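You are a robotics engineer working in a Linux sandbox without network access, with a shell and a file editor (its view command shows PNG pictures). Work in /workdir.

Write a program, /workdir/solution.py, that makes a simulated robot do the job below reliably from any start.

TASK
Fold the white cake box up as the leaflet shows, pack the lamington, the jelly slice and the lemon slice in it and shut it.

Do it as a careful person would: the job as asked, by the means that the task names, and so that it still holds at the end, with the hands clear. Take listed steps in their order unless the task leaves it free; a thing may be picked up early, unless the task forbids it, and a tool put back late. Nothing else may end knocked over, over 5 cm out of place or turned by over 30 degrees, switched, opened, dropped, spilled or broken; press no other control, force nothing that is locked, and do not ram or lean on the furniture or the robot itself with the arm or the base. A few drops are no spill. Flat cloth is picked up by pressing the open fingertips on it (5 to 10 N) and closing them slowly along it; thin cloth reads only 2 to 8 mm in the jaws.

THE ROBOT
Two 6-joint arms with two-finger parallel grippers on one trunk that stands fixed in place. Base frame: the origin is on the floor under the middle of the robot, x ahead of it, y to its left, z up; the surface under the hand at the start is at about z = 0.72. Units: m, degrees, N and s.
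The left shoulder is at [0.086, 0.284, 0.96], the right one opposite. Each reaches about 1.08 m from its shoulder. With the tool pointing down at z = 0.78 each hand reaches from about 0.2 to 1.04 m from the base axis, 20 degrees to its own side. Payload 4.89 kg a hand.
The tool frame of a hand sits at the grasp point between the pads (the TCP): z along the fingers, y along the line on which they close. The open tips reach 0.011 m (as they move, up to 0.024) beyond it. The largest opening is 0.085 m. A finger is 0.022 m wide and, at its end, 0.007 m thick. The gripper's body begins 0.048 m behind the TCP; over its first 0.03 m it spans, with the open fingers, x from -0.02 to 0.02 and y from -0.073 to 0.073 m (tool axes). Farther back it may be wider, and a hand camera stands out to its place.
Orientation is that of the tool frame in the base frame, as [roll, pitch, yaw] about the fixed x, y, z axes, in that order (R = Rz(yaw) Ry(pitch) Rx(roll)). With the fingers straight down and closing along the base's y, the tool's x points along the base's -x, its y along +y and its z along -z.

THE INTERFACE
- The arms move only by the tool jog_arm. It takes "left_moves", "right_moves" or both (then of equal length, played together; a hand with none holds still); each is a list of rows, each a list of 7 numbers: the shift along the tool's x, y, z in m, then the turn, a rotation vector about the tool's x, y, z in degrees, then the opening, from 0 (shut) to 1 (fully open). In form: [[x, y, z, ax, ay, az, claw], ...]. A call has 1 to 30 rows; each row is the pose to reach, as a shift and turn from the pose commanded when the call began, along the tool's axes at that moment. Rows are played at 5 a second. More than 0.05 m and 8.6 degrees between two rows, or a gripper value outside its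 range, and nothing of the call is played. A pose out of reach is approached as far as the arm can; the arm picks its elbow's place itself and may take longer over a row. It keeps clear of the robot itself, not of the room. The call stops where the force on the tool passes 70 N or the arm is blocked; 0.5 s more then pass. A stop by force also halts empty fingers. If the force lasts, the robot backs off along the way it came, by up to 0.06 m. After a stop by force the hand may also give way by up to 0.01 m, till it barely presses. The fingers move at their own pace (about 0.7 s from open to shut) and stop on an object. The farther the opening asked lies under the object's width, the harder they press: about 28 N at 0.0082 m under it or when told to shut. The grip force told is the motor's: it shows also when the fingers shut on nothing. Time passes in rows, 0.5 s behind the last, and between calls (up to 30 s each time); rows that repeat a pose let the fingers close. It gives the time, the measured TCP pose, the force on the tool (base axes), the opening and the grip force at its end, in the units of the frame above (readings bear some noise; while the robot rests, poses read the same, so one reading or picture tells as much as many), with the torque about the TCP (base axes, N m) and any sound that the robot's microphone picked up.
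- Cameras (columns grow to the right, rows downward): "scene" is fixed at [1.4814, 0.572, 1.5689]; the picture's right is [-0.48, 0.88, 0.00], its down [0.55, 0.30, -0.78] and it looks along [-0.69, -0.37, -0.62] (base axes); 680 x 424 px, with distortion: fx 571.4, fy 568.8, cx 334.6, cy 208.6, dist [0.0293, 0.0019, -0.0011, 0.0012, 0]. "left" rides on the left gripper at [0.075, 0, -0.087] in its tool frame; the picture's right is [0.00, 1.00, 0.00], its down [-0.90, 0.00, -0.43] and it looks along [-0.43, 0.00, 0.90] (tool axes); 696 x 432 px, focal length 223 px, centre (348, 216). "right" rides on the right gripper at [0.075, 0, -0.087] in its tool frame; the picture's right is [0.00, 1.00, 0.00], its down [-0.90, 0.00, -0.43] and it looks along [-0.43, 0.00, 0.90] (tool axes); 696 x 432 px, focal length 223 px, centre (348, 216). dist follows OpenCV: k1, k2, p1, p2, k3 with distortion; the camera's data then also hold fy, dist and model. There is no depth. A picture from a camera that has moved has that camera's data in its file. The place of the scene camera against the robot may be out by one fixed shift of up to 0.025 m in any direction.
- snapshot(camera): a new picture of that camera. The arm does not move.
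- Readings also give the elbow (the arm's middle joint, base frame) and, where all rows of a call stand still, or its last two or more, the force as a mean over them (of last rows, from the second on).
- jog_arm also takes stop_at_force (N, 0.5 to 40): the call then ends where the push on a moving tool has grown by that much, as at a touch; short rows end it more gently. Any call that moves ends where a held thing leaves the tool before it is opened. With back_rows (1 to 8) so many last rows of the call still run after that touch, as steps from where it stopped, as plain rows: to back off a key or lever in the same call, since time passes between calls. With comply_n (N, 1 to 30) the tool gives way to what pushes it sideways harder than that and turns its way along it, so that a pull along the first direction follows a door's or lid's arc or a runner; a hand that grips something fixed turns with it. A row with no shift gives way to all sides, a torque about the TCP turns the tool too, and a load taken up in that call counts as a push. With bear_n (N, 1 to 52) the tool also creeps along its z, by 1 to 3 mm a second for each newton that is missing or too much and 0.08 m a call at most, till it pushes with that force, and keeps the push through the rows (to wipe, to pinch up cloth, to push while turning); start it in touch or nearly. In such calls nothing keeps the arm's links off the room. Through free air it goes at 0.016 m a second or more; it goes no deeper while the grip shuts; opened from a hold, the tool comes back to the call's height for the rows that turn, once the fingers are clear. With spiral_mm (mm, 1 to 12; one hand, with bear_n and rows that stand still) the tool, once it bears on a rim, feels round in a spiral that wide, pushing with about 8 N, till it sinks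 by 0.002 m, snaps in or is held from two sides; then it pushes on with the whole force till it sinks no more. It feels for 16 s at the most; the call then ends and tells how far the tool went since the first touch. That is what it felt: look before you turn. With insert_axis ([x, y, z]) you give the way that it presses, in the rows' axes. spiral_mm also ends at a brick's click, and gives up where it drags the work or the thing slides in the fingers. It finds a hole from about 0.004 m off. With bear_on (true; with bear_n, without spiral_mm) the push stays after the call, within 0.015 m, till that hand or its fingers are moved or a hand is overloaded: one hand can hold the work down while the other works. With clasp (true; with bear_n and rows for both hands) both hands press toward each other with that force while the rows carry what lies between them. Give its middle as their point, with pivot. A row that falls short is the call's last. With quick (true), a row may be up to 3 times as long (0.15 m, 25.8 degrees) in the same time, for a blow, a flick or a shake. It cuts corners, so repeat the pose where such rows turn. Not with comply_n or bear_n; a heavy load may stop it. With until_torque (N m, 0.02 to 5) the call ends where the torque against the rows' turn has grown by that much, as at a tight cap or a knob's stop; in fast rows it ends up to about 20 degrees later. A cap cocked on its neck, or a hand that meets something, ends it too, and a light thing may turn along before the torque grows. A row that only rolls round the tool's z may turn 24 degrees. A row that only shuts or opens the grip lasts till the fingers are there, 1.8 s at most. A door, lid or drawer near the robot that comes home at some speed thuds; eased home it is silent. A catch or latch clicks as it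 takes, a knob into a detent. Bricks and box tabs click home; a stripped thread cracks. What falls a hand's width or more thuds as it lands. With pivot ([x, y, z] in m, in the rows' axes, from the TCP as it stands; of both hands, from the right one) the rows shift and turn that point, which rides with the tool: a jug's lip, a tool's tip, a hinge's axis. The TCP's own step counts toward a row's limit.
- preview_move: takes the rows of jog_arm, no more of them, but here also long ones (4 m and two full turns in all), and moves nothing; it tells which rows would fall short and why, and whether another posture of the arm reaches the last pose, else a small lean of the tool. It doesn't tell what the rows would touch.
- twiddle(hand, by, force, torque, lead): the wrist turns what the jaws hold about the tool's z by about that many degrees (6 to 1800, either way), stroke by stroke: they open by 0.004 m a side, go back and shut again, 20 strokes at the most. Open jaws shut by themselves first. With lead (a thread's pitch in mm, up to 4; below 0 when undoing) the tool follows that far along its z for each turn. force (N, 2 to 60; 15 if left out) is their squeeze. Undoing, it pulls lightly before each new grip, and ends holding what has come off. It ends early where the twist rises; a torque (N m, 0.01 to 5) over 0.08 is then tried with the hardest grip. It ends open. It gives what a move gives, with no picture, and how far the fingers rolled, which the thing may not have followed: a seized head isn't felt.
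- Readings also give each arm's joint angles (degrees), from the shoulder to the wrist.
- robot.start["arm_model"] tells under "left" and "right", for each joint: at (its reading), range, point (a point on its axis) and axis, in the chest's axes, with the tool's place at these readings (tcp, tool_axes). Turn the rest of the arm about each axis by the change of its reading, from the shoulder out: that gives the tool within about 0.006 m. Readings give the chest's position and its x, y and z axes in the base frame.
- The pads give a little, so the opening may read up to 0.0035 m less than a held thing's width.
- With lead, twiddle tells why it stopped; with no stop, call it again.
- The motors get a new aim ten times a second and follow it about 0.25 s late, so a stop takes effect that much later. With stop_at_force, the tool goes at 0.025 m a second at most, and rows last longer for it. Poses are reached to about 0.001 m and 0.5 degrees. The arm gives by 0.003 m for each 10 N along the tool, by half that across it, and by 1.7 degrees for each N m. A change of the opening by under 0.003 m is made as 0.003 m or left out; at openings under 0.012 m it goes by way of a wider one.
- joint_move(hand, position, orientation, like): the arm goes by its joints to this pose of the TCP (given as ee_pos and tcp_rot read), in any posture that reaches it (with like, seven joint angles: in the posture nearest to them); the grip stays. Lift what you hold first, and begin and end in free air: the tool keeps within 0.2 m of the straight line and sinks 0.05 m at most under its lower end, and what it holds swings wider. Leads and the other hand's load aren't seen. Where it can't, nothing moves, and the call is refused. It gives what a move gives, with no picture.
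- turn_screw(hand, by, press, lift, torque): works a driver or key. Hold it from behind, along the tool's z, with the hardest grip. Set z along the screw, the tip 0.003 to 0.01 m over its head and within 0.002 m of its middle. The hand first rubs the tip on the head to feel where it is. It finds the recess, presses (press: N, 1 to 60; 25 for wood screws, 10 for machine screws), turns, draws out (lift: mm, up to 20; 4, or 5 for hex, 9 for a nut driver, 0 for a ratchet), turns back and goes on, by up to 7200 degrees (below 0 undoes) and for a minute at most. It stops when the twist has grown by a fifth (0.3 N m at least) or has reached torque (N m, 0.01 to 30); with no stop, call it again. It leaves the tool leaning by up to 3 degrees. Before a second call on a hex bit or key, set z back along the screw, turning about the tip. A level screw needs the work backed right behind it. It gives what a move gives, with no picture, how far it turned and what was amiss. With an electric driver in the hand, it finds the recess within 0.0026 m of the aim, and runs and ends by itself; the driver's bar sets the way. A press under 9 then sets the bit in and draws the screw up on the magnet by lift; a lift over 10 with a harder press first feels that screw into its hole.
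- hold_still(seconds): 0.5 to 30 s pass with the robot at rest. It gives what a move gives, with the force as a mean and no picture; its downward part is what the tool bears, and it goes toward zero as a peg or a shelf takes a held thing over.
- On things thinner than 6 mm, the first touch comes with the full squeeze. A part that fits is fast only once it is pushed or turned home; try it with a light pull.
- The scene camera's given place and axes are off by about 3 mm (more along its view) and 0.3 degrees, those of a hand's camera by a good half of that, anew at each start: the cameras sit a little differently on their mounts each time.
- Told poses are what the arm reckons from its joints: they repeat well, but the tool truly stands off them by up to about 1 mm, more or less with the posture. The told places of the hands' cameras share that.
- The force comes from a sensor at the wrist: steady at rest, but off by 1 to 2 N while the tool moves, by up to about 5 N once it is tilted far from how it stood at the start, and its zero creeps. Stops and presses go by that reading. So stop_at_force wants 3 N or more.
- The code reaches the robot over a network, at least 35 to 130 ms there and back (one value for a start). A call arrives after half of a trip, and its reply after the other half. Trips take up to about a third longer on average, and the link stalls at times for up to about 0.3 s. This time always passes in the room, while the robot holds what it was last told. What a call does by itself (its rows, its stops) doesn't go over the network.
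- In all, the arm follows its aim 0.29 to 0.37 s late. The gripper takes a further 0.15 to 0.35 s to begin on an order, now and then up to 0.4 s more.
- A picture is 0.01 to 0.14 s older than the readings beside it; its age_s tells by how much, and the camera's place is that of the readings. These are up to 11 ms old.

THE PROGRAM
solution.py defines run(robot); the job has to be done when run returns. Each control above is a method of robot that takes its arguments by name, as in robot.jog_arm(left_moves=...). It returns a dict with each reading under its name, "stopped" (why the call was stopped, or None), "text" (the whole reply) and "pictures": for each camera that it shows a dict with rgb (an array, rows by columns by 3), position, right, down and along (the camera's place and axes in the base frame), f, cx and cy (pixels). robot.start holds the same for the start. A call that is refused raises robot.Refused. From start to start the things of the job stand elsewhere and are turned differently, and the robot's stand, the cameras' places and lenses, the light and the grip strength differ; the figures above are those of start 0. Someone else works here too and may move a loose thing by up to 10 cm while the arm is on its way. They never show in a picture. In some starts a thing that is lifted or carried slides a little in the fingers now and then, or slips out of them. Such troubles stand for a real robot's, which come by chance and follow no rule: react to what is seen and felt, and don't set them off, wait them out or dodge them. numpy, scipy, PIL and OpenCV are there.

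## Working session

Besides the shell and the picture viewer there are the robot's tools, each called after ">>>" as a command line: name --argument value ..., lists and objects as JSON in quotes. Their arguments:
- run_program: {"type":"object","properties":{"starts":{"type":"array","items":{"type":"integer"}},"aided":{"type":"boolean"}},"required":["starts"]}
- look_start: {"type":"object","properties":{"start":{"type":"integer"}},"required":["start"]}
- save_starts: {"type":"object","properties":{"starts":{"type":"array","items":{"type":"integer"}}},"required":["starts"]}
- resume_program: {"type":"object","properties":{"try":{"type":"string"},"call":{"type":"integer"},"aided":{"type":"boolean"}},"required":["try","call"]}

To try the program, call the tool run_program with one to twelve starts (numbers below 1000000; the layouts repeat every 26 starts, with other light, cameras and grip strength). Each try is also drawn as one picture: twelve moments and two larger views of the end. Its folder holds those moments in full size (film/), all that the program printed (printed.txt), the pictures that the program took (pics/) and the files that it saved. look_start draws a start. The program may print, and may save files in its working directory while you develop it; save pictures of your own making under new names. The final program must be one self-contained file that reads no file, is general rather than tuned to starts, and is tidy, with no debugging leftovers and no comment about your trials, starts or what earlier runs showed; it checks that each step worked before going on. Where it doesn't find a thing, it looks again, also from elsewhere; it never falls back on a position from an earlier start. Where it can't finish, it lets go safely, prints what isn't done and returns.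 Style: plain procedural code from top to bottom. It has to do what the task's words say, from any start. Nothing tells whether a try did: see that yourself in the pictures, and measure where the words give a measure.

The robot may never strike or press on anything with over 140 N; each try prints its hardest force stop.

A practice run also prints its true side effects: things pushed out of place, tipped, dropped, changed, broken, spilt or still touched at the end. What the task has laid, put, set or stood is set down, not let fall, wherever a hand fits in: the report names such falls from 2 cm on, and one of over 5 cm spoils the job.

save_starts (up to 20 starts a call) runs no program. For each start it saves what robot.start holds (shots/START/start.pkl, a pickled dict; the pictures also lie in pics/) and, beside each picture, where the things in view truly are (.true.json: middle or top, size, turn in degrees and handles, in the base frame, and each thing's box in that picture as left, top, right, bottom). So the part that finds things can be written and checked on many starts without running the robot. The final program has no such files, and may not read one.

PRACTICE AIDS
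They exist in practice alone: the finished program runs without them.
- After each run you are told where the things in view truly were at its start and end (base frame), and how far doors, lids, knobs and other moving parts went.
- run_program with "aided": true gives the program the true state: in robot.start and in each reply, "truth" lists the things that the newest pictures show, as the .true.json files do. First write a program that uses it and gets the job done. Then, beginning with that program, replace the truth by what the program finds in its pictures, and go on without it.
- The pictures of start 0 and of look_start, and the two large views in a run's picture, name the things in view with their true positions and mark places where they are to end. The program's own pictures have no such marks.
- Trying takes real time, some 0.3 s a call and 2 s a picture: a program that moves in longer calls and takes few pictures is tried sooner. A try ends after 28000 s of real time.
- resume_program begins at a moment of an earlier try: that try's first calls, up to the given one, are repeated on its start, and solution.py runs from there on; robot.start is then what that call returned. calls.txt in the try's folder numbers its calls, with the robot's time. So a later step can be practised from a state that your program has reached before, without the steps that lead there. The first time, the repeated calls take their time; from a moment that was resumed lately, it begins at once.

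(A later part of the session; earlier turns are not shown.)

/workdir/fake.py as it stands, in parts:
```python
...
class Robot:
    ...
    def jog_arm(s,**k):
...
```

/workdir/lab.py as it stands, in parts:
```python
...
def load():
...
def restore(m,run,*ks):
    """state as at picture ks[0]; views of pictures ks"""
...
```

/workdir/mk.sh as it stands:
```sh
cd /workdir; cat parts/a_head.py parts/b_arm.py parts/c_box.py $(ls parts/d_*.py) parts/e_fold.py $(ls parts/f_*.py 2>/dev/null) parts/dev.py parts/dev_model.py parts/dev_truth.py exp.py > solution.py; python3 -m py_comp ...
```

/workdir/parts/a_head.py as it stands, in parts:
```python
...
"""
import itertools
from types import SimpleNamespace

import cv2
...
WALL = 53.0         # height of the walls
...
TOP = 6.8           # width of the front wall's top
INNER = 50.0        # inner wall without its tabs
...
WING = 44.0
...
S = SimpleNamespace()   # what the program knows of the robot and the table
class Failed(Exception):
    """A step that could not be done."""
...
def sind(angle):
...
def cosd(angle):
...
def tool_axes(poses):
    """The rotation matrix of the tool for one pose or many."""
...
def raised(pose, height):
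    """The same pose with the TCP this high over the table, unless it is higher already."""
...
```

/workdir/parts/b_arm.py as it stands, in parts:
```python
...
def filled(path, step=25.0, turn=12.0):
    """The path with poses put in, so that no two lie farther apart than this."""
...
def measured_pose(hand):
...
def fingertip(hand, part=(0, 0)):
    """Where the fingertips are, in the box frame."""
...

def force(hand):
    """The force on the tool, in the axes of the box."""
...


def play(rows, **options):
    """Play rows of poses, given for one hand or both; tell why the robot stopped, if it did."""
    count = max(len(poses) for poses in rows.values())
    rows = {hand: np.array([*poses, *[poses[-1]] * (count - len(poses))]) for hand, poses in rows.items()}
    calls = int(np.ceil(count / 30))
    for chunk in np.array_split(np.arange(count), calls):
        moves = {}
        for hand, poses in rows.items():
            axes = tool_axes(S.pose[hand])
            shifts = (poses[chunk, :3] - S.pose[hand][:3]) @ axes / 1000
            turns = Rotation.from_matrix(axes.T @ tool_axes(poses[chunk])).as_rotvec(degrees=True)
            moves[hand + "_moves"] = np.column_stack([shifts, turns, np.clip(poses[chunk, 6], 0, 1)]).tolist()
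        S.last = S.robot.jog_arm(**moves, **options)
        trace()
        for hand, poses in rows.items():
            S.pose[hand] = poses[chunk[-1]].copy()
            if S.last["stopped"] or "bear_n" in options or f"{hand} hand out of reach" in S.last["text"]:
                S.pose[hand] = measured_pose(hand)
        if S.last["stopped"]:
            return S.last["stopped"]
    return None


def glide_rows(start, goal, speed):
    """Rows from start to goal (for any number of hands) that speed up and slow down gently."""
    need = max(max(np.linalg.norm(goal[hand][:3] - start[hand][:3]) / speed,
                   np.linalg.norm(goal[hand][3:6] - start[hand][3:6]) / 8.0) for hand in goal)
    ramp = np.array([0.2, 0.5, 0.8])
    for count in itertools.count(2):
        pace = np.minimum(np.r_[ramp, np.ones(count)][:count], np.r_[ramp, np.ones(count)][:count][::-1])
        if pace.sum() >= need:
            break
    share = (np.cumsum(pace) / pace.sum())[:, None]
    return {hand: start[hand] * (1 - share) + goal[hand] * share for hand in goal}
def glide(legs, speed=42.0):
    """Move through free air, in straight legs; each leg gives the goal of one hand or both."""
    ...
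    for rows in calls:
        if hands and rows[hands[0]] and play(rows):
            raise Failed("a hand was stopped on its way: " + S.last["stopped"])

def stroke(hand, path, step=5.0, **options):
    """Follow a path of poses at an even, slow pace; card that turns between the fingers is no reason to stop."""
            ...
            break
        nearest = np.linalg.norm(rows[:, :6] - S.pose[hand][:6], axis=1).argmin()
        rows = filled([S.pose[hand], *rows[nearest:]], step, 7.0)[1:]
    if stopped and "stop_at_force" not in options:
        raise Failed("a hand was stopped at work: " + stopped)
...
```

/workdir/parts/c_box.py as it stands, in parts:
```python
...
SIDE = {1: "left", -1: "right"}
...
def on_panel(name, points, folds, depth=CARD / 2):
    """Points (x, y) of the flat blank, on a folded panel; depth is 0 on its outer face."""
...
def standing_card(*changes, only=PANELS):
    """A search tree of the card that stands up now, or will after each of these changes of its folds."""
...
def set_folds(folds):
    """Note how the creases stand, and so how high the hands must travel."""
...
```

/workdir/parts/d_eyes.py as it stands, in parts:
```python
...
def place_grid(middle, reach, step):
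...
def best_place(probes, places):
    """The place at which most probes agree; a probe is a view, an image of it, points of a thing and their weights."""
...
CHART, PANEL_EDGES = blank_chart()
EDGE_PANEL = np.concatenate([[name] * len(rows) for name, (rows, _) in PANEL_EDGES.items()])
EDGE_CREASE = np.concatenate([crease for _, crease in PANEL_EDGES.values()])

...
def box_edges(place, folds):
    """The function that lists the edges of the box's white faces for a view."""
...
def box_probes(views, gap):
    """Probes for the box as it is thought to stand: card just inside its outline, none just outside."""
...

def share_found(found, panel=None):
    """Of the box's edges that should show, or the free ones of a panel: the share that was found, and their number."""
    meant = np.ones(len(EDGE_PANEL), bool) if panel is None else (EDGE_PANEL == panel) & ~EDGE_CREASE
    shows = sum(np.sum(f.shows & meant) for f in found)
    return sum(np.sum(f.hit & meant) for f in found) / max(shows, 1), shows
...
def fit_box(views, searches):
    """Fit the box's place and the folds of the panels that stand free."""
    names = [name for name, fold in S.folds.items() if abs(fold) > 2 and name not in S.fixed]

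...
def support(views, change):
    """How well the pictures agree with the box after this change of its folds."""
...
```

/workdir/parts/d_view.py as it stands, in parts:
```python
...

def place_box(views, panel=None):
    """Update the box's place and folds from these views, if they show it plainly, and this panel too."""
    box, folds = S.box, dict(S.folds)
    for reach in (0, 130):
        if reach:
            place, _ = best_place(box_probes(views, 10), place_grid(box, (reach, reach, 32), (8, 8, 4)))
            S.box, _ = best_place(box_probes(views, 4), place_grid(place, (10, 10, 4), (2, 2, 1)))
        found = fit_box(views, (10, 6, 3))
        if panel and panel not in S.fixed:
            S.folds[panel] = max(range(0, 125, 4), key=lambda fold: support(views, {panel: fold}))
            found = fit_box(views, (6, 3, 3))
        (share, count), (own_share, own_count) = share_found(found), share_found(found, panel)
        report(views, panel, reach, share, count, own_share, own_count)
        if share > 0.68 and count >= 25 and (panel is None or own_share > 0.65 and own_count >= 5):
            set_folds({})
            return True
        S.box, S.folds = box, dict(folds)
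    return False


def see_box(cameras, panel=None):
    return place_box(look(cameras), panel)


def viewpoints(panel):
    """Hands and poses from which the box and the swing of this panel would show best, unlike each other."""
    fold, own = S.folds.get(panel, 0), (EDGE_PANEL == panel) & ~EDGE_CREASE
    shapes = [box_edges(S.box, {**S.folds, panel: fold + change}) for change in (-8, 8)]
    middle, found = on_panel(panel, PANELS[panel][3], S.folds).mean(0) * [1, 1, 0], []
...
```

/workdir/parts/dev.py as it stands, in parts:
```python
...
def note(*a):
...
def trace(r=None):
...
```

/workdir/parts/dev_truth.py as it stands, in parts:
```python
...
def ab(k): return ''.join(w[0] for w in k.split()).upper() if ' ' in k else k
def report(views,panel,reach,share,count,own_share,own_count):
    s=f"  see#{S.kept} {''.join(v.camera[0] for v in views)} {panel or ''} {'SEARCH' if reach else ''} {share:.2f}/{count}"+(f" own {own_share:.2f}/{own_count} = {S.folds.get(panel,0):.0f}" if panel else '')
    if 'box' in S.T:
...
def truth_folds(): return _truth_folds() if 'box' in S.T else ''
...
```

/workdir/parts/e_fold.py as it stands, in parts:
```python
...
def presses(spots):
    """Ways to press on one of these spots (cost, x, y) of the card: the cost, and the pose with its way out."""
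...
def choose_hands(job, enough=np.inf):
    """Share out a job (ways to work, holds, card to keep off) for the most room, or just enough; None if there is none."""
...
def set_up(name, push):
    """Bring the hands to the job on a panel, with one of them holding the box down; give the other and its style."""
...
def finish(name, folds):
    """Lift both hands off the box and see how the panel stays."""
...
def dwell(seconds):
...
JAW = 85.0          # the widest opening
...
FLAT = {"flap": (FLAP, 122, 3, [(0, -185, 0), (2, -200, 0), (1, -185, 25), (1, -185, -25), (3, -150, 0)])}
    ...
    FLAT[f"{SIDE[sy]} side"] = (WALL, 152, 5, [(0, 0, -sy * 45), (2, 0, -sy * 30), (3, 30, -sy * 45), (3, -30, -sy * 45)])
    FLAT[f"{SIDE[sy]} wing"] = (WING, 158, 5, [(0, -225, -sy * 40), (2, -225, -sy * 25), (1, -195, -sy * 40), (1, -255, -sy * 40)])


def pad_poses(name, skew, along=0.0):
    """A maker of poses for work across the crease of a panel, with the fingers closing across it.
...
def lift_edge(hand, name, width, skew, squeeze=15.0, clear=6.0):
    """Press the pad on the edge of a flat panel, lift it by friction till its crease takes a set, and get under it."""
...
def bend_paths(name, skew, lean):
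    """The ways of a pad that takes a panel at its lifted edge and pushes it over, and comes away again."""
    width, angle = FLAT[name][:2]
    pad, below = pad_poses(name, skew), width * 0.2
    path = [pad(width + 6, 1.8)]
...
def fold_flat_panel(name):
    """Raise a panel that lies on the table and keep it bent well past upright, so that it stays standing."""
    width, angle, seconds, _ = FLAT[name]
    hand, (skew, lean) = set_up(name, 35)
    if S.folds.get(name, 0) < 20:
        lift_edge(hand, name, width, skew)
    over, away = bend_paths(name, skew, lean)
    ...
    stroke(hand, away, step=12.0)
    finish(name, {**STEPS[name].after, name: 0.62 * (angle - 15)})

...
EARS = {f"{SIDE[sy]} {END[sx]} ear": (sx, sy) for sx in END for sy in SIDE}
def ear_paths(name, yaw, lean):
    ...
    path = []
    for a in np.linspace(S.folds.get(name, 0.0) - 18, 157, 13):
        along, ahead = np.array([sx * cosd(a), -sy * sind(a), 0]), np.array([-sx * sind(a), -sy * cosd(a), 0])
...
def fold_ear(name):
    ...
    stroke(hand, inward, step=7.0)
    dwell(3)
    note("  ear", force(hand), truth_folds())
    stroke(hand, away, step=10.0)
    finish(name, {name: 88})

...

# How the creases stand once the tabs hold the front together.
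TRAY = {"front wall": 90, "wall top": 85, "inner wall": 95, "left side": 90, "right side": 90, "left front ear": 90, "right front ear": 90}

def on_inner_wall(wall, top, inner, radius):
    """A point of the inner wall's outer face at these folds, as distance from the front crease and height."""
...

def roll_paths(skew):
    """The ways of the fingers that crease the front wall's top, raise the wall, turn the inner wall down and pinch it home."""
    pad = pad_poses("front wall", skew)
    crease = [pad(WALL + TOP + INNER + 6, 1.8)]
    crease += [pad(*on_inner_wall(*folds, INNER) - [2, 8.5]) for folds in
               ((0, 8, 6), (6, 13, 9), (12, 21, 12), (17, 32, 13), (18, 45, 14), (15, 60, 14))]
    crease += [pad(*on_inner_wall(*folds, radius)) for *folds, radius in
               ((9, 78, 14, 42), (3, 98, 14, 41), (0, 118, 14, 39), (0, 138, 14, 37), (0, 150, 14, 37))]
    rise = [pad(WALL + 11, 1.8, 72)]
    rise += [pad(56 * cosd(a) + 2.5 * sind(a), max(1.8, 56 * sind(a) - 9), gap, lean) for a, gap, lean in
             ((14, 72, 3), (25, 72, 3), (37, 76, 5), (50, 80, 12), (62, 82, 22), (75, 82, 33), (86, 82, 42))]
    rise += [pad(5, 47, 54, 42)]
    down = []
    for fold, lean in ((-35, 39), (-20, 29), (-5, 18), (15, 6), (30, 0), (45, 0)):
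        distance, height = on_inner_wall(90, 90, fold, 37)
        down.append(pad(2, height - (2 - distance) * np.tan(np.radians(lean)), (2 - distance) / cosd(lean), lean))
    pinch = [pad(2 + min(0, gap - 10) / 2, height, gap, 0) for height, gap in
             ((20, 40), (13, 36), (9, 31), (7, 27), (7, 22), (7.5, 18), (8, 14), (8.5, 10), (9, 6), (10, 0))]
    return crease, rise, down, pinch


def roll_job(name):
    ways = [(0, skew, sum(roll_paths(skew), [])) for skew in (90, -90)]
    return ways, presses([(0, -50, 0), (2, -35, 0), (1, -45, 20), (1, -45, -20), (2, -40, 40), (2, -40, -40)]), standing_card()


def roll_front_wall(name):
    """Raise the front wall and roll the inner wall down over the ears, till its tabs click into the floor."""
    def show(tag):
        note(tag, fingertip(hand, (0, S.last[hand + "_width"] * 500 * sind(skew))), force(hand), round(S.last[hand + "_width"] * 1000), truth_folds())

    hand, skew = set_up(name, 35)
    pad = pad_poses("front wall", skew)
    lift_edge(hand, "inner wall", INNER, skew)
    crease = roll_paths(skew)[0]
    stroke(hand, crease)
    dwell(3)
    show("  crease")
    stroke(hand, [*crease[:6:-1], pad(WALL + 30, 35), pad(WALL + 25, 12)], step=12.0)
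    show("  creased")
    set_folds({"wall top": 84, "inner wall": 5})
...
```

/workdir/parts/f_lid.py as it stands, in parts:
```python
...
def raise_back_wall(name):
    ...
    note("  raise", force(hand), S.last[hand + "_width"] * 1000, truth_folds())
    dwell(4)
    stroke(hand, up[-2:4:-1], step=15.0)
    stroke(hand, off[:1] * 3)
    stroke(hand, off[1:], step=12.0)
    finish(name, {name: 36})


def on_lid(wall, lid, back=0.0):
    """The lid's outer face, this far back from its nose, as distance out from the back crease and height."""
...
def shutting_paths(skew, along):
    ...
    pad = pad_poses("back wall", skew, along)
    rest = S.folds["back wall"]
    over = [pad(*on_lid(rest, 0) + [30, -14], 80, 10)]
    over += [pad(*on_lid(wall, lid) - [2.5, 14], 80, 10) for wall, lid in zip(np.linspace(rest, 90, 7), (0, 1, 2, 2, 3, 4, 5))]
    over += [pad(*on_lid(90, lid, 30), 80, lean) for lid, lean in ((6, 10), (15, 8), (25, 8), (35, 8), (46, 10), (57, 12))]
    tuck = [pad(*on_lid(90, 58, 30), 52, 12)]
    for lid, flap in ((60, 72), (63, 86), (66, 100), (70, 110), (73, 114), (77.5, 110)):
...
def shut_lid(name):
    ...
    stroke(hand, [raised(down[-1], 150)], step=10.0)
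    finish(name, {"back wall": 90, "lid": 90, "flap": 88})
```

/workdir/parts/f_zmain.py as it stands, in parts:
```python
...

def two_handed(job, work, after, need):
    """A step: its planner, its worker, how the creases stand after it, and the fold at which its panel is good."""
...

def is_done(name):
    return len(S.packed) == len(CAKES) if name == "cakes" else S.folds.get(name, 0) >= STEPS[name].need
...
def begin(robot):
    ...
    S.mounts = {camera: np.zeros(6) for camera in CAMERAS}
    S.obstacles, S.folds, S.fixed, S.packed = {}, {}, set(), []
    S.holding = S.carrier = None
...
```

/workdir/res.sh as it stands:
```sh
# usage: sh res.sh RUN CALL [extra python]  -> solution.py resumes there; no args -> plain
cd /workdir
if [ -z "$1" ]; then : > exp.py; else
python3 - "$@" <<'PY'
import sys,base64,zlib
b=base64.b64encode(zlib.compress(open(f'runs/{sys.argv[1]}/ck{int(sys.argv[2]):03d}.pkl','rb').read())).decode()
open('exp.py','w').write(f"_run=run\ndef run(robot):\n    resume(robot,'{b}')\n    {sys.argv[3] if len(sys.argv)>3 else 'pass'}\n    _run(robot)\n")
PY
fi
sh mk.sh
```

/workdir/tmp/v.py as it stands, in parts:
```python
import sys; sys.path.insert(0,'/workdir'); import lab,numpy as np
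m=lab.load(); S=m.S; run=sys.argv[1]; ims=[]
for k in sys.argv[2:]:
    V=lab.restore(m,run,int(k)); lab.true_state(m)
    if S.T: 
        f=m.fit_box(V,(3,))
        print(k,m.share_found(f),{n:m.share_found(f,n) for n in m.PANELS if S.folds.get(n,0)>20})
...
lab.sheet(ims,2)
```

```bash
cd /workdir && python3 - <<'EOF'
def sub(p,*pairs):
    s=open(p).read()
    for a,b in zip(pairs[::2],pairs[1::2]):
        assert a in s,(p,a)
        s=s.replace(a,b)
    open(p,'w').write(s)
def between(p,a,b,new):
    s=open(p).read(); i=s.index(a); j=s.index(b,i) if b else len(s); open(p,'w').write(s[:i]+new+s[j:])
import inspect
open('ed.py','w').write('''def sub(p,*pairs):
    p='/workdir/parts/'+p; s=open(p).read()
    for a,b in zip(pairs[::2],pairs[1::2]):
        assert a in s,(p,a)
        s=s.replace(a,b)
    open(p,'w').write(s)
def between(p,a,b,new):
    p='/workdir/parts/'+p; s=open(p).read(); i=s.index(a); j=s.index(b,i) if b else len(s); open(p,'w').write(s[:i]+new+s[j:])
''')
EOF
python3 - <<'EOF'
import sys; sys.path.insert(0,'/workdir')
from ed import *
sub('a_head.py','import itertools\n','import itertools\nimport re\n')
between('b_arm.py','def play(','def glide_rows(','''def play(rows, **options):
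    """Play rows of poses, given for one hand or both; tell why the robot stopped, if it did, and note in which row."""
    count = max(len(poses) for poses in rows.values())
    rows = {hand: np.array([*poses, *[poses[-1]] * (count - len(poses))]) for hand, poses in rows.items()}
    for chunk in np.array_split(np.arange(count), int(np.ceil(count / 30))):
        moves = {}
        for hand, poses in rows.items():
            axes = tool_axes(S.pose[hand])
            shifts = (poses[chunk, :3] - S.pose[hand][:3]) @ axes / 1000
            turns = Rotation.from_matrix(axes.T @ tool_axes(poses[chunk])).as_rotvec(degrees=True)
            moves[hand + "_moves"] = np.column_stack([shifts, turns, np.clip(poses[chunk, 6], 0, 1)]).tolist()
        try:
            S.last = S.robot.jog_arm(**moves, **options)
        except S.robot.Refused as refusal:
            raise Failed(f"a move was refused: {refusal}")
        trace()
        stopped = S.last["stopped"]
        row = re.search(r"row (\\d+)", stopped or "")
        S.row = chunk[:int(row[1])][-1] if row else chunk[-1]
        for hand, poses in rows.items():
            S.pose[hand] = poses[S.row].copy()
            if stopped or "bear_n" in options:
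                S.pose[hand] = measured_pose(hand)
        short = [hand for hand in rows if f"{hand} hand out of reach" in S.last["text"]]
        for hand in short:
            if np.linalg.norm(measured_pose(hand)[:3] - S.pose[hand][:3]) > 2:
                S.pose[hand], stopped = measured_pose(hand), stopped or "out of reach"
        if stopped:
            return stopped
    return None


''')
sub('b_arm.py','''        if hands and rows[hands[0]] and play(rows):
            raise Failed("a hand was stopped on its way: " + S.last["stopped"])''','''        stopped = hands and rows[hands[0]] and play(rows)
        if stopped:
            raise Failed("a hand was stopped on its way: " + stopped)''',
'''        nearest = np.linalg.norm(rows[:, :6] - S.pose[hand][:6], axis=1).argmin()
        rows = filled([S.pose[hand], *rows[nearest:]], step, 7.0)[1:]
''','''        rows = filled([S.pose[hand], *rows[S.row:]], step, 7.0)[1:]
''')
sub('d_eyes.py','''def share_found(found, panel=None):
    """Of the box's edges that should show, or the free ones of a panel: the share that was found, and their number."""
    meant = np.ones(len(EDGE_PANEL), bool) if panel is None else (EDGE_PANEL == panel) & ~EDGE_CREASE
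''','''def swinging(panel):
    """Which edge points move when this panel is folded."""
    before, after = (np.concatenate([on_panel(name, rows[:, 0, :2], {**S.folds, panel: fold}) for name, (rows, _) in PANEL_EDGES.items()])
                     for fold in (0, 10))
    return np.linalg.norm(after - before, axis=1) > 3


def share_found(found, meant=True):
    """Of the edge points that should show, or some of them: the share that was found, and their number."""
''','''EDGE_PANEL = np.concatenate([[name] * len(rows) for name, (rows, _) in PANEL_EDGES.items()])
''','','''if abs(fold) > 2 and name not in S.fixed]''','''if abs(fold) > 2 and not (name in TRAY and is_done("front wall"))]''')
between('d_view.py','def place_box(','def see_box(','''def place_box(views, panel=None):
    """Update the box's place and folds from these views, if they show it plainly, and how this panel has come to stand."""
    box, folds = S.box, dict(S.folds)
    for reach in (0, 130):
        if reach:
            place, _ = best_place(box_probes(views, 10), place_grid(box, (reach, reach, 32), (8, 8, 4)))
            S.box, _ = best_place(box_probes(views, 4), place_grid(place, (10, 10, 4), (2, 2, 1)))
        found, plain = fit_box(views, (10, 6, 3)), True
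        lead = own_share = own_count = 0
        if panel:
            outcomes = sorted(((support(views, outcome), outcome) for outcome in STEPS[panel].outcomes), key=lambda entry: -entry[0])
            score, best = outcomes[0]
            lead = score - next(score for score, rival in outcomes if abs(rival[panel] - best[panel]) > 13)
            S.folds.update(best)
            found = fit_box(views, (6, 3, 3))
            own_share, own_count = share_found(found, swinging(panel))
            plain = lead > 4 and (own_share > 0.65 or own_count < 5)
        share, count = share_found(found)
        report(views, panel, reach, share, count, own_share, own_count, lead)
        if share > 0.68 and count >= 25 and plain:
            set_folds({})
            return True
        S.box, S.folds = box, dict(folds)
    return False


''')
sub('d_view.py','''    fold, own = S.folds.get(panel, 0), (EDGE_PANEL == panel) & ~EDGE_CREASE
    shapes = [box_edges(S.box, {**S.folds, panel: fold + change}) for change in (-8, 8)]''','''    fold, own = max(S.folds.get(panel, 0), 16), swinging(panel)
    shapes = [box_edges(S.box, {**S.folds, panel: fold - less}) for less in (0, 16)]''')
sub('dev_truth.py','own_count):','own_count,lead):','= {S.folds.get(panel,0):.0f}"','lead {lead:.0f} = {S.folds.get(panel,0):.0f}"')
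between('e_fold.py','# How the creases stand once','def on_inner_wall','''# How the creases stand once the tabs hold the front together, and how they may stand if these do not.
TRAY = {"front wall": 90, "wall top": 82, "inner wall": 98, "left side": 90, "right side": 90, "left front ear": 90, "right front ear": 90}
UNROLLED = [dict(zip(TRAY, (wall, top, inner, 84, 84, 86, 86)))
            for wall in range(0, 70, 10) for top, inner in ((0, 0), (10, 10), (40, 10), (83, 9), (80, 25), (75, 38), (75, 52))]


''')
between('e_fold.py','def roll_paths(',None,'''def roll_paths(skew):
    """The ways of the fingers that crease the front wall's top, raise the wall, turn the inner wall down and pinch it home."""
    pad, wall = pad_poses("front wall", skew), S.folds.get("front wall", 0)
    crease = [pad(WALL + TOP + INNER + 6, 1.8)]
    crease += [pad(*on_inner_wall(*folds, INNER) - [2, 8.5]) for folds in
               ((0, 8, 6), (6, 13, 9), (12, 21, 12), (17, 32, 13), (18, 45, 14), (15, 60, 14))]
    crease += [pad(*on_inner_wall(*folds, radius)) for *folds, radius in
               ((9, 78, 14, 42), (3, 98, 14, 41), (0, 118, 14, 39), (0, 138, 14, 37), (0, 150, 14, 37))]
    rise = [pad(56 * cosd(wall) + 9 + wall / 10, max(1.8, 56 * sind(wall) - 15), min(72 + wall / 4, JAW))]
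    rise += [pad(56 * cosd(a) + 2.5 * sind(a), max(1.8, 56 * sind(a) - 9), gap, lean) for a, gap, lean in
             ((14, 72, 3), (25, 72, 3), (37, 76, 5), (50, 80, 12), (62, 82, 22), (75, 82, 33), (86, 82, 42)) if a > wall]
    rise += [pad(5, 47, 54, 42)] * 3
    for fold, lean in ((-35, 39), (-20, 29), (-5, 18), (15, 6), (30, 0), (45, 0)):
        distance, height = on_inner_wall(90, 90, fold, 37)
        rise.append(pad(2, height - (2 - distance) * np.tan(np.radians(lean)), (2 - distance) / cosd(lean), lean))
    # The tips go below the inner wall's end before they close, or they would hold its tabs down on the floor.
    pinch = [pad(2 + min(0, gap - 10) / 2, height, gap, 0) for height, gap in
             ((20, 42), (12, 42), (6, 41), (6, 35), (6, 29), (6.3, 25), (6.8, 21), (7.4, 17), (8, 13), (8.6, 9), (9, 0)) for _ in range(3)]
    return crease, rise, pinch


def roll_job(name):
    ways = [(0, skew, sum(roll_paths(skew), [])) for skew in (90, -90)]
    return ways, presses([(0, -50, 0), (2, -35, 0), (1, -45, 20), (1, -45, -20), (2, -40, 40), (2, -40, -40)]), standing_card()


def roll_front_wall(name):
    """Raise the front wall and roll the inner wall down over the ears, till its tabs click into the floor."""
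    def show(tag):
        note(tag, fingertip(hand, (0, S.last[hand + "_width"] * 500 * sind(skew))), force(hand), round(S.last[hand + "_width"] * 1000), truth_folds())

    hand, skew = set_up(name, 35)
    pad = pad_poses(name, skew)
    crease, rise, pinch = roll_paths(skew)
    if S.folds.get("wall top", 0) < 60:
        lift_edge(hand, "inner wall", INNER, skew)
        stroke(hand, crease)
        dwell(3)
        stroke(hand, [*crease[:6:-1], pad(WALL + 30, 35), pad(WALL + 25, 12)], step=12.0)
        show("  creased")
    else:
        glide([{hand: raised(rise[0], S.over)}, {hand: rise[0]}], speed=20.0)
    if S.folds.get(name, 0) < 12:
        lift_edge(hand, name, WALL + 4, skew, squeeze=13.0, clear=12.0)
    stroke(hand, rise, step=4.0)
    show("  roll")
    for _ in range(3):
        for k in range(0, len(pinch), 6):
            stroke(hand, pinch[k:k + 6], step=4.0)
            show("  pinch")
        home = gap_of(hand) < 12
        if home:
            break
        stroke(hand, [pinch[6]] * 4)
    stroke(hand, [pad(-3, 5, 0, 0)] * 2 + [pad(11.6, 17, 30, 0)] * 3 if home else [pad(45, 30, JAW, 0)])
    stroke(hand, [raised(S.pose[hand], 100)], step=10.0)
    finish(name, TRAY if home else {name: 50, "wall top": 75, "inner wall": 38})
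''')
sub('b_arm.py','def force(hand):','''def gap_of(hand):
    return 1000 * S.last[hand + "_width"]


def force(hand):''')
sub('f_pack.py','S.last[hand + "_width"] * 1000','gap_of(hand)')
sub('f_room.py','S.last[hand + "_width"] * 1000','gap_of(hand)')
sub('f_zmain.py','S.last[hand + "_width"] * 1000','gap_of(hand)','S.obstacles, S.folds, S.fixed, S.packed = {}, {}, set(), []','S.obstacles, S.folds, S.packed = {}, {}, []')
between('f_zmain.py','def two_handed(','def is_done','''def two_handed(job, work, after, need, outcomes=None):
    """A step: its planner and its worker, how the creases should and may stand after it, and the fold that is good enough."""
    outcomes = outcomes or [{next(iter(after)): fold} for fold in range(-8, 125, 4)]
    return SimpleNamespace(plan=lambda name, enough=np.inf: choose_hands(job(name), enough), work=work, after=after,
                           outcomes=outcomes, need=need)


STEPS = {
    **{f"{side} side": two_handed(flat_job, fold_flat_panel, {f"{side} side": 84, f"{side} front ear": -9, f"{side} back ear": -9}, 78)
       for side in SIDE.values()},
    **{name: two_handed(ear_job, fold_ear, {name: 88}, 78 if "front" in name else 85) for name in EARS},
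    "front wall": two_handed(roll_job, roll_front_wall, TRAY, 85, [TRAY, *UNROLLED]),
    **{name: two_handed(flat_job, fold_flat_panel, {name: 92}, 87) for name in ("left wing", "right wing")},
    "flap": two_handed(flat_job, fold_flat_panel, {"flap": 66}, 55),
    "back wall": two_handed(raising_job, raise_back_wall, {"back wall": 36}, 22),
    "cakes": SimpleNamespace(plan=packing_plan, work=pack_cake, after={}),
    "lid": two_handed(shutting_job, shut_lid, SHUT, 86, [SHUT, *AJAR]),
}


''')
sub('f_lid.py','def on_lid(','''# How the creases stand once the lid is shut, and how they may stand if it is not.
SHUT = {"lid": 93, "back wall": 88, "flap": 86}
AJAR = [dict(zip(SHUT, (lid, 88, 84))) for lid in range(72, 90, 4)]
AJAR += [dict(zip(SHUT, (lid, wall, 68))) for lid in range(0, 72, 6) for wall in range(33, 72, 6)]


def on_lid(''','finish(name, {"back wall": 90, "lid": 90, "flap": 88})','finish(name, SHUT)',
'''    rest = S.folds["back wall"]
    over = [pad(*on_lid(rest, 0) + [30, -14], 80, 10)]
    over += [pad(*on_lid(wall, lid) - [2.5, 14], 80, 10) for wall, lid in zip(np.linspace(rest, 90, 7), (0, 1, 2, 2, 3, 4, 5))]
    over += [pad(*on_lid(90, lid, 30), 80, lean) for lid, lean in ((6, 10), (15, 8), (25, 8), (35, 8), (46, 10), (57, 12))]
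''','''    rest, bent = S.folds["back wall"], min(S.folds.get("lid", 0), 57)
    over = [pad(*on_lid(rest, bent) + [30, -14], 80, 10)]
    over += [pad(*on_lid(wall, bent + more) - [2.5, 14] if wall + bent <= 90 else on_lid(wall, bent + more, 30), 80, 10)
             for wall, more in zip(np.linspace(rest, 90, 7), (0, 1, 2, 2, 3, 4, 5))]
    over += [pad(*on_lid(90, lid, 30), 80, lean) for lid, lean in ((6, 10), (15, 8), (25, 8), (35, 8), (46, 10), (57, 12)) if lid > bent + 5]
''')
sub('e_fold.py','''(WING, 158, 5,''','''(WING, 161, 5,''','''    if S.folds.get(name, 0) < 20:
        lift_edge''','''    if S.folds.get(name, 0) < 12:
        lift_edge''','''    width, angle = FLAT[name][:2]
    pad, below''','''    width, angle = FLAT[name][0], FLAT[name][1] + further(name)
    pad, below''','''    width, angle, seconds, _ = FLAT[name]
''','''    width, _, seconds, _ = FLAT[name]
''','finish(name, {**STEPS[name].after, name: 0.62 * (angle - 15)})','finish(name, STEPS[name].after)',
'''def pad_poses(''','''def further(name):
    """How much further than usual to bend a panel that has sprung back too far."""
    fold = S.folds.get(name, 0)
    return min((STEPS[name].after[name] - fold) / 0.6, 7) if fold > 45 else 0


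def pad_poses(''','''- 18, 157, 13):''','''- 18, (158 if sx > 0 else 162) + further(name), 13):''','''    dwell(3)
    note("  ear"''','''    dwell(4)
    note("  ear"''','finish(name, {name: 88})','finish(name, STEPS[name].after)')
sub('f_lid.py','finish(name, {name: 36})','finish(name, STEPS[name].after)')
EOF
cd /workdir; sh res.sh 037_start0 167;  cat > tmp/w.py <<'EOF'
import sys; sys.path.insert(0,'/workdir'); import lab,numpy as np
m=lab.load(); S=m.S; run=sys.argv[1]
for a in sys.argv[2:]:
    ks,panel=a.split(':'); V=lab.restore(m,run,*map(int,ks.split(','))); print(m.place_box(V,panel or None))
EOF
OMP_NUM_THREADS=1 python3 tmp/w.py 037_start0 "53:front wall" "56:front wall" "59:front wall" "54,55:front wall" "29:left side" "37:left front ear" "45:left back ear"; OMP_NUM_THREADS=1 python3 tmp/w.py 036_start0 "29:left side" "30:left side" "31,32:left side"
```

```text
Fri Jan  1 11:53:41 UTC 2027
476   see#53 l front wall  0.92/133 own 0.88/57 lead 31 = 51 err(0.3,1.3,0.1) FW=51/51 IW=10/38 WT=84/75
True
483   see#56 r front wall  0.91/116 own 1.00/28 lead 9 = 48 err(0.4,0.5,0.0) FW=48/51 RBE=90/87 RS=83/86
True
490   see#59 l front wall  0.95/184 own 0.88/43 lead 14 = 53 err(-0.1,1.7,0.4) FW=53/51 IW=27/38 WT=82/75
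True
476   see#55 ls front wall  0.56/277 own 0.53/15 lead 9 = 90 err(2.8,-1.4,-0.5) FW=90/51 IW=98/38 LFE=90/85 LS=90/87 RFE=90/87 RS=90/86 WT=82/75
476   see#55 ls front wall SEARCH 0.55/282 own 0.53/15 lead 12 = 90 err(2.9,-1.5,-0.5) FW=90/51 IW=98/38 LFE=90/85 LS=90/87 RFE=90/87 RS=90/86 WT=82/75
False
140   see#29 r left side  0.99/143 own 0.98/47 lead 33 = 85 err(-0.7,-0.2,-0.1) LS=85/85
True
240   see#37 r left front ear  1.00/89 own 1.00/11 lead 6 = 85 err(-0.0,2.2,-0.4) LFE=85/85
True
343   see#45 l left back ear  0.96/78 own 0.91/11 lead 4 = 87 err(0.0,1.4,0.0) LBE=87/86
343   see#45 l left back ear SEARCH 0.96/78 own 0.91/11 lead 4 = 87 err(0.0,1.4,0.0) LBE=87/86
False
135   see#29 l left side  1.00/65 own 0.00/0 lead 2 = 80 err(-0.7,0.3,0.1) LBE=0/-10 LFE=0/-10 LS=80/84
135   see#29 l left side SEARCH 1.00/65 own 0.00/0 lead 2 = 80 err(-0.6,0.2,0.1) LBE=0/-10 LFE=0/-10 LS=80/84
False
144   see#30 l left side  0.81/156 own 0.00/29 lead 19 = 116 err(-0.7,0.7,0.1) LBE=0/-10 LFE=0/-10 LS=116/84
144   see#30 l left side SEARCH 0.81/156 own 0.00/29 lead 18 = 116 err(-0.7,0.7,0.1) LBE=0/-10 LFE=0/-10 LS=116/84
False
144   see#32 ls left side  0.81/354 own 0.00/35 lead 21 = 119 err(-0.2,0.3,-0.1) LBE=0/-10 LFE=0/-10 LS=119/84
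144   see#32 ls left side SEARCH 0.81/354 own 0.00/35 lead 22 = 119 err(-0.2,0.3,-0.1) LBE=0/-10 LFE=0/-10 LS=119/84
False
```

```bash
cd /workdir && python3 - <<'EOF'
from ed import *
sub('d_view.py','lead > 4 and','lead > 2.5 and')
sub('f_zmain.py','SHUT, 86,','SHUT, 89,')
EOF
sh res.sh 037_start0 167
```

```text
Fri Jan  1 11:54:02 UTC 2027
```

>>> resume_program --try "037_start0" --call 167 --aided true

```text
start 0: the program ran to its end; ended at 1151 s after 296 calls; force stops 0; side effects: none; picture: runs/038_start0/film.png
truly, at the start (base frame, m): white cake box middle [0.63, 0.129, 0.721], turned 111.0 degrees; lamington middle [0.946, 0.124, 0.743], turned 146.0 degrees; white cake box inside top [0.628, 0.129, 0.723], turned 111.0 degrees; jelly slice middle [0.9, 0.065, 0.742], turned 139.0 degrees; lemon slice middle [0.854, 0.006, 0.742], turned 144.0 degrees; cake box leaflet middle [0.645, -0.236, 0.853], turned -174.0 degrees; white cake box right front ear middle [0.697, 0.27, 0.721], turned to -0.0 degrees (shut 90.0, open 0.0); white cake box right side middle [0.592, 0.231, 0.721], turned to -0.0 degrees (shut 90.0, open 0.0); white cake box left back ear middle [0.563, -0.011, 0.721], turned to 0.0 degrees (shut 90.0, open 0.0); white cake box left lid wing middle [0.454, -0.041, 0.721], turned to 0.0 degrees (shut 90.0, open 0.0); white cake box right back ear middle [0.487, 0.191, 0.721], turned to 0.0 degrees (shut 90.0, open 0.0); white cake box left side middle [0.668, 0.028, 0.721], turned to -0.0 degrees (shut 90.0, open 0.0); white cake box lid middle [0.423, 0.051, 0.721], turned to 0.0 degrees (shut 90.0, open 0.0); white cake box front wall middle [0.736, 0.169, 0.721], turned to -0.0 degrees (shut 90.0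, open 0.0); white cake box back wall middle [0.524, 0.089, 0.721], turned to -0.0 degrees (shut 90.0, open 0.0); white cake box wall top middle [0.764, 0.18, 0.721], turned to -0.0 degrees (shut 90.0, open 0.0)
truly, at the end (base frame, m): white cake box middle [0.639, 0.133, 0.721], turned 112.0 degrees; white cake box inside top [0.638, 0.132, 0.723], turned 112.0 degrees; white cake box lid middle [0.633, 0.13, 0.772], turned to 94.2 degrees (shut 90.0, open 0.0); white cake box wall top middle [0.717, 0.164, 0.774], turned to 90.7 degrees (shut 90.0, open 0.0); white cake box inner wall middle [0.713, 0.163, 0.748], turned to 89.4 degrees (shut 90.0, open 0.0); white cake box front wall middle [0.72, 0.165, 0.748], turned to 89.5 degrees (shut 90.0, open 0.0); white cake box right lid wing middle [0.606, 0.201, 0.751], turned to 92.5 degrees (shut 90.0, open 0.0); white cake box left lid wing middle [0.664, 0.06, 0.751], turned to 90.3 degrees (shut 90.0, open 0.0); white cake box right side middle [0.608, 0.208, 0.748], turned to 89.6 degrees (shut 90.0, open 0.0); white cake box left side middle [0.67, 0.057, 0.748], turned to 89.6 degrees (shut 90.0, open 0.0); white cake box back wall middle [0.558, 0.1, 0.748], turned to 87.7 degrees (shut 90.0, open 0.0); cake box leaflet middle [0.645, -0.236, 0.853], turned -174.0 degrees; white cake box left back ear middle [0.582, 0.053, 0.748], turned to 89.5 degrees (shut 90.0, open 0.0); small serving board middle [0.9, 0.065, 0.725], turned 142.0 degrees; dusting cloth middle [0.822, -0.512, 0.773], its own corners [[0.719, -0.405, 0.774], [0.713, -0.609, 0.773], [0.919, -0.616, 0.773], [0.925, -0.411, 0.774]], 100% lying open
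truly, parts that move: white cake box right front ear turns from 90 (shut) to 0 (open) degrees: -0 at the start, -27.2 to 148.8 on the way, 89.6 at the end; white cake box right side turns from 90 (shut) to 0 (open) degrees: -0 at the start, -0 to 146 on the way, 89.6 at the end; white cake box left back ear turns from 90 (shut) to 0 (open) degrees: 0 at the start, -22 to 153.2 on the way, 89.5 at the end; white cake box left lid wing turns from 90 (shut) to 0 (open) degrees: 0 at the start, 0 to 156 on the way, 90.3 at the end; white cake box right back ear turns from 90 (shut) to 0 (open) degrees: 0 at the start, -27.1 to 151.9 on the way, 89.5 at the end; white cake box left side turns from 90 (shut) to 0 (open) degrees: -0 at the start, -0 to 144.2 on the way, 89.6 at the end; white cake box lid turns from 90 (shut) to 0 (open) degrees: 0 at the start, -0.8 to 94.2 on the way, 94.2 at the end; white cake box front wall turns from 90 (shut) to 0 (open) degrees: -0 at the start, -0 to 89.9 on the way, 89.5 at the end
90 LBE=90? LFE=90? LS=89 LW=92 lid=93 RBE=90 RFE=90? RS=89 RW=90 WT=90
1052   tuck [-1.5 -1.9 -0.3] box(-0.1,-0.1,0.2) BW=88? flap=86 FW=90 IW=90 LBE=90 LFE=90? LS=89 LW=92 lid=93 RBE=90? RFE=90? RS=89 RW=90 WT=90
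1061   down [ 0.5 -0.9  1.1] box(-0.1,-0.1,0.2) BW=88? flap=85 FW=90 IW=89 LBE=90 LFE=90? LS=90 LW=92 lid=94 RBE=90? RFE=90? RS=90 RW=90 WT=91
1067 travel dip 2.7 8
1080   see#103 l lid  0.92/130 own 0.94/18 lead 22 = 82 err(-0.7,1.9,-0.4) IW=98/89 lid=82/94 WT=82/91
1080 CHECKPOINT lid 436
1080 lid choice 3 left (-90, -24) hold [ 96. -76.  79.] 180.0 [ 22. -31.]
1080 travel dip 2.4 3
1088   see#105 lr   0.62/219 err(0.1,-0.0,0.1) IW=98/89 lid=80/94 WT=82/91
1088   see#105 lr  SEARCH 0.43/250 err(0.1,12.5,0.0) IW=98/89 lid=81/94 WT=82/91
1088 travel dip 2.4 3
1095   see#106 l   0.78/131 err(-0.9,3.2,0.1) IW=98/89 lid=82/94 WT=82/91
1095 lid choice 3 left (-90, -24) hold [ 96. -76.  79.] 180.0 [ 21. -31.]
1095 travel dip 2.5 3
1102   see#108 lr   0.66/221 err(0.1,-0.1,0.1) IW=98/89 lid=81/94 WT=82/91
1102   see#108 lr  SEARCH 0.57/248 err(0.1,-25.9,0.4) IW=98/89 lid=81/94 WT=82/91
1102 travel dip 2.5 3
1110   see#109 l   0.80/141 err(-0.7,0.0,0.1) IW=98/89 lid=82/94 WT=82/91
1110 lid choice 3 left (-90, -24) hold [ 96. -76.  79.] 180.0 [ 21. -31.]
1110 travel dip 2.5 3
1116   see#111 lr   0.66/217 err(-0.2,0.1,0.1) IW=98/89 lid=82/94 WT=82/91
1116   see#111 lr  SEARCH 0.26/302 err(4.7,17.8,10.2) IW=98/89 lid=83/94 WT=82/91
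1116 travel dip 2.5 3
1124   see#112 l   0.83/141 err(-0.4,-1.9,0.1) IW=98/89 lid=82/94 WT=82/91
1124 lid choice 3 left (-90, -24) hold [ 96. -76.  79.] 180.0 [ 21. -31.]
1124 travel dip 2.5 3
1131   see#114 lr   0.65/214 err(0.0,0.2,0.1) IW=98/89 lid=81/94 WT=82/91
1131   see#114 lr  SEARCH 0.29/302 err(5.6,15.2,10.0) IW=98/89 lid=83/94 WT=82/91
1131 travel dip 2.5 3
1138   see#115 l   0.83/138 err(-0.6,-2.0,0.1) IW=98/89 lid=82/94 WT=82/91
lid: the box could not be held down
1140   see#116 l lid  0.72/135 own 0.27/22 lead 35 = 92 err(-0.1,0.1,0.1) IW=98/89 lid=92/94 WT=82/91
1140   see#116 l lid SEARCH 0.72/135 own 0.27/22 lead 30 = 92 err(-0.1,0.1,0.1) IW=98/89 lid=92/94 WT=82/91
1140   see#118 ls lid  0.77/305 own 0.64/47 lead 32 = 92 err(-0.1,-0.0,0.1) IW=98/89 lid=92/94 WT=82/91
1140   see#118 ls lid SEARCH 0.77/311 own 0.64/47 lead 32 = 92 err(-0.1,-0.0,0.1) IW=98/89 lid=92/94 WT=82/91
1148   see#119 l lid  0.76/104 own 0.00/0 lead 21 = 93 err(-0.6,-1.6,0.1) IW=98/89 lid=93/94 WT=82/91
The box is folded, packed and shut.
```

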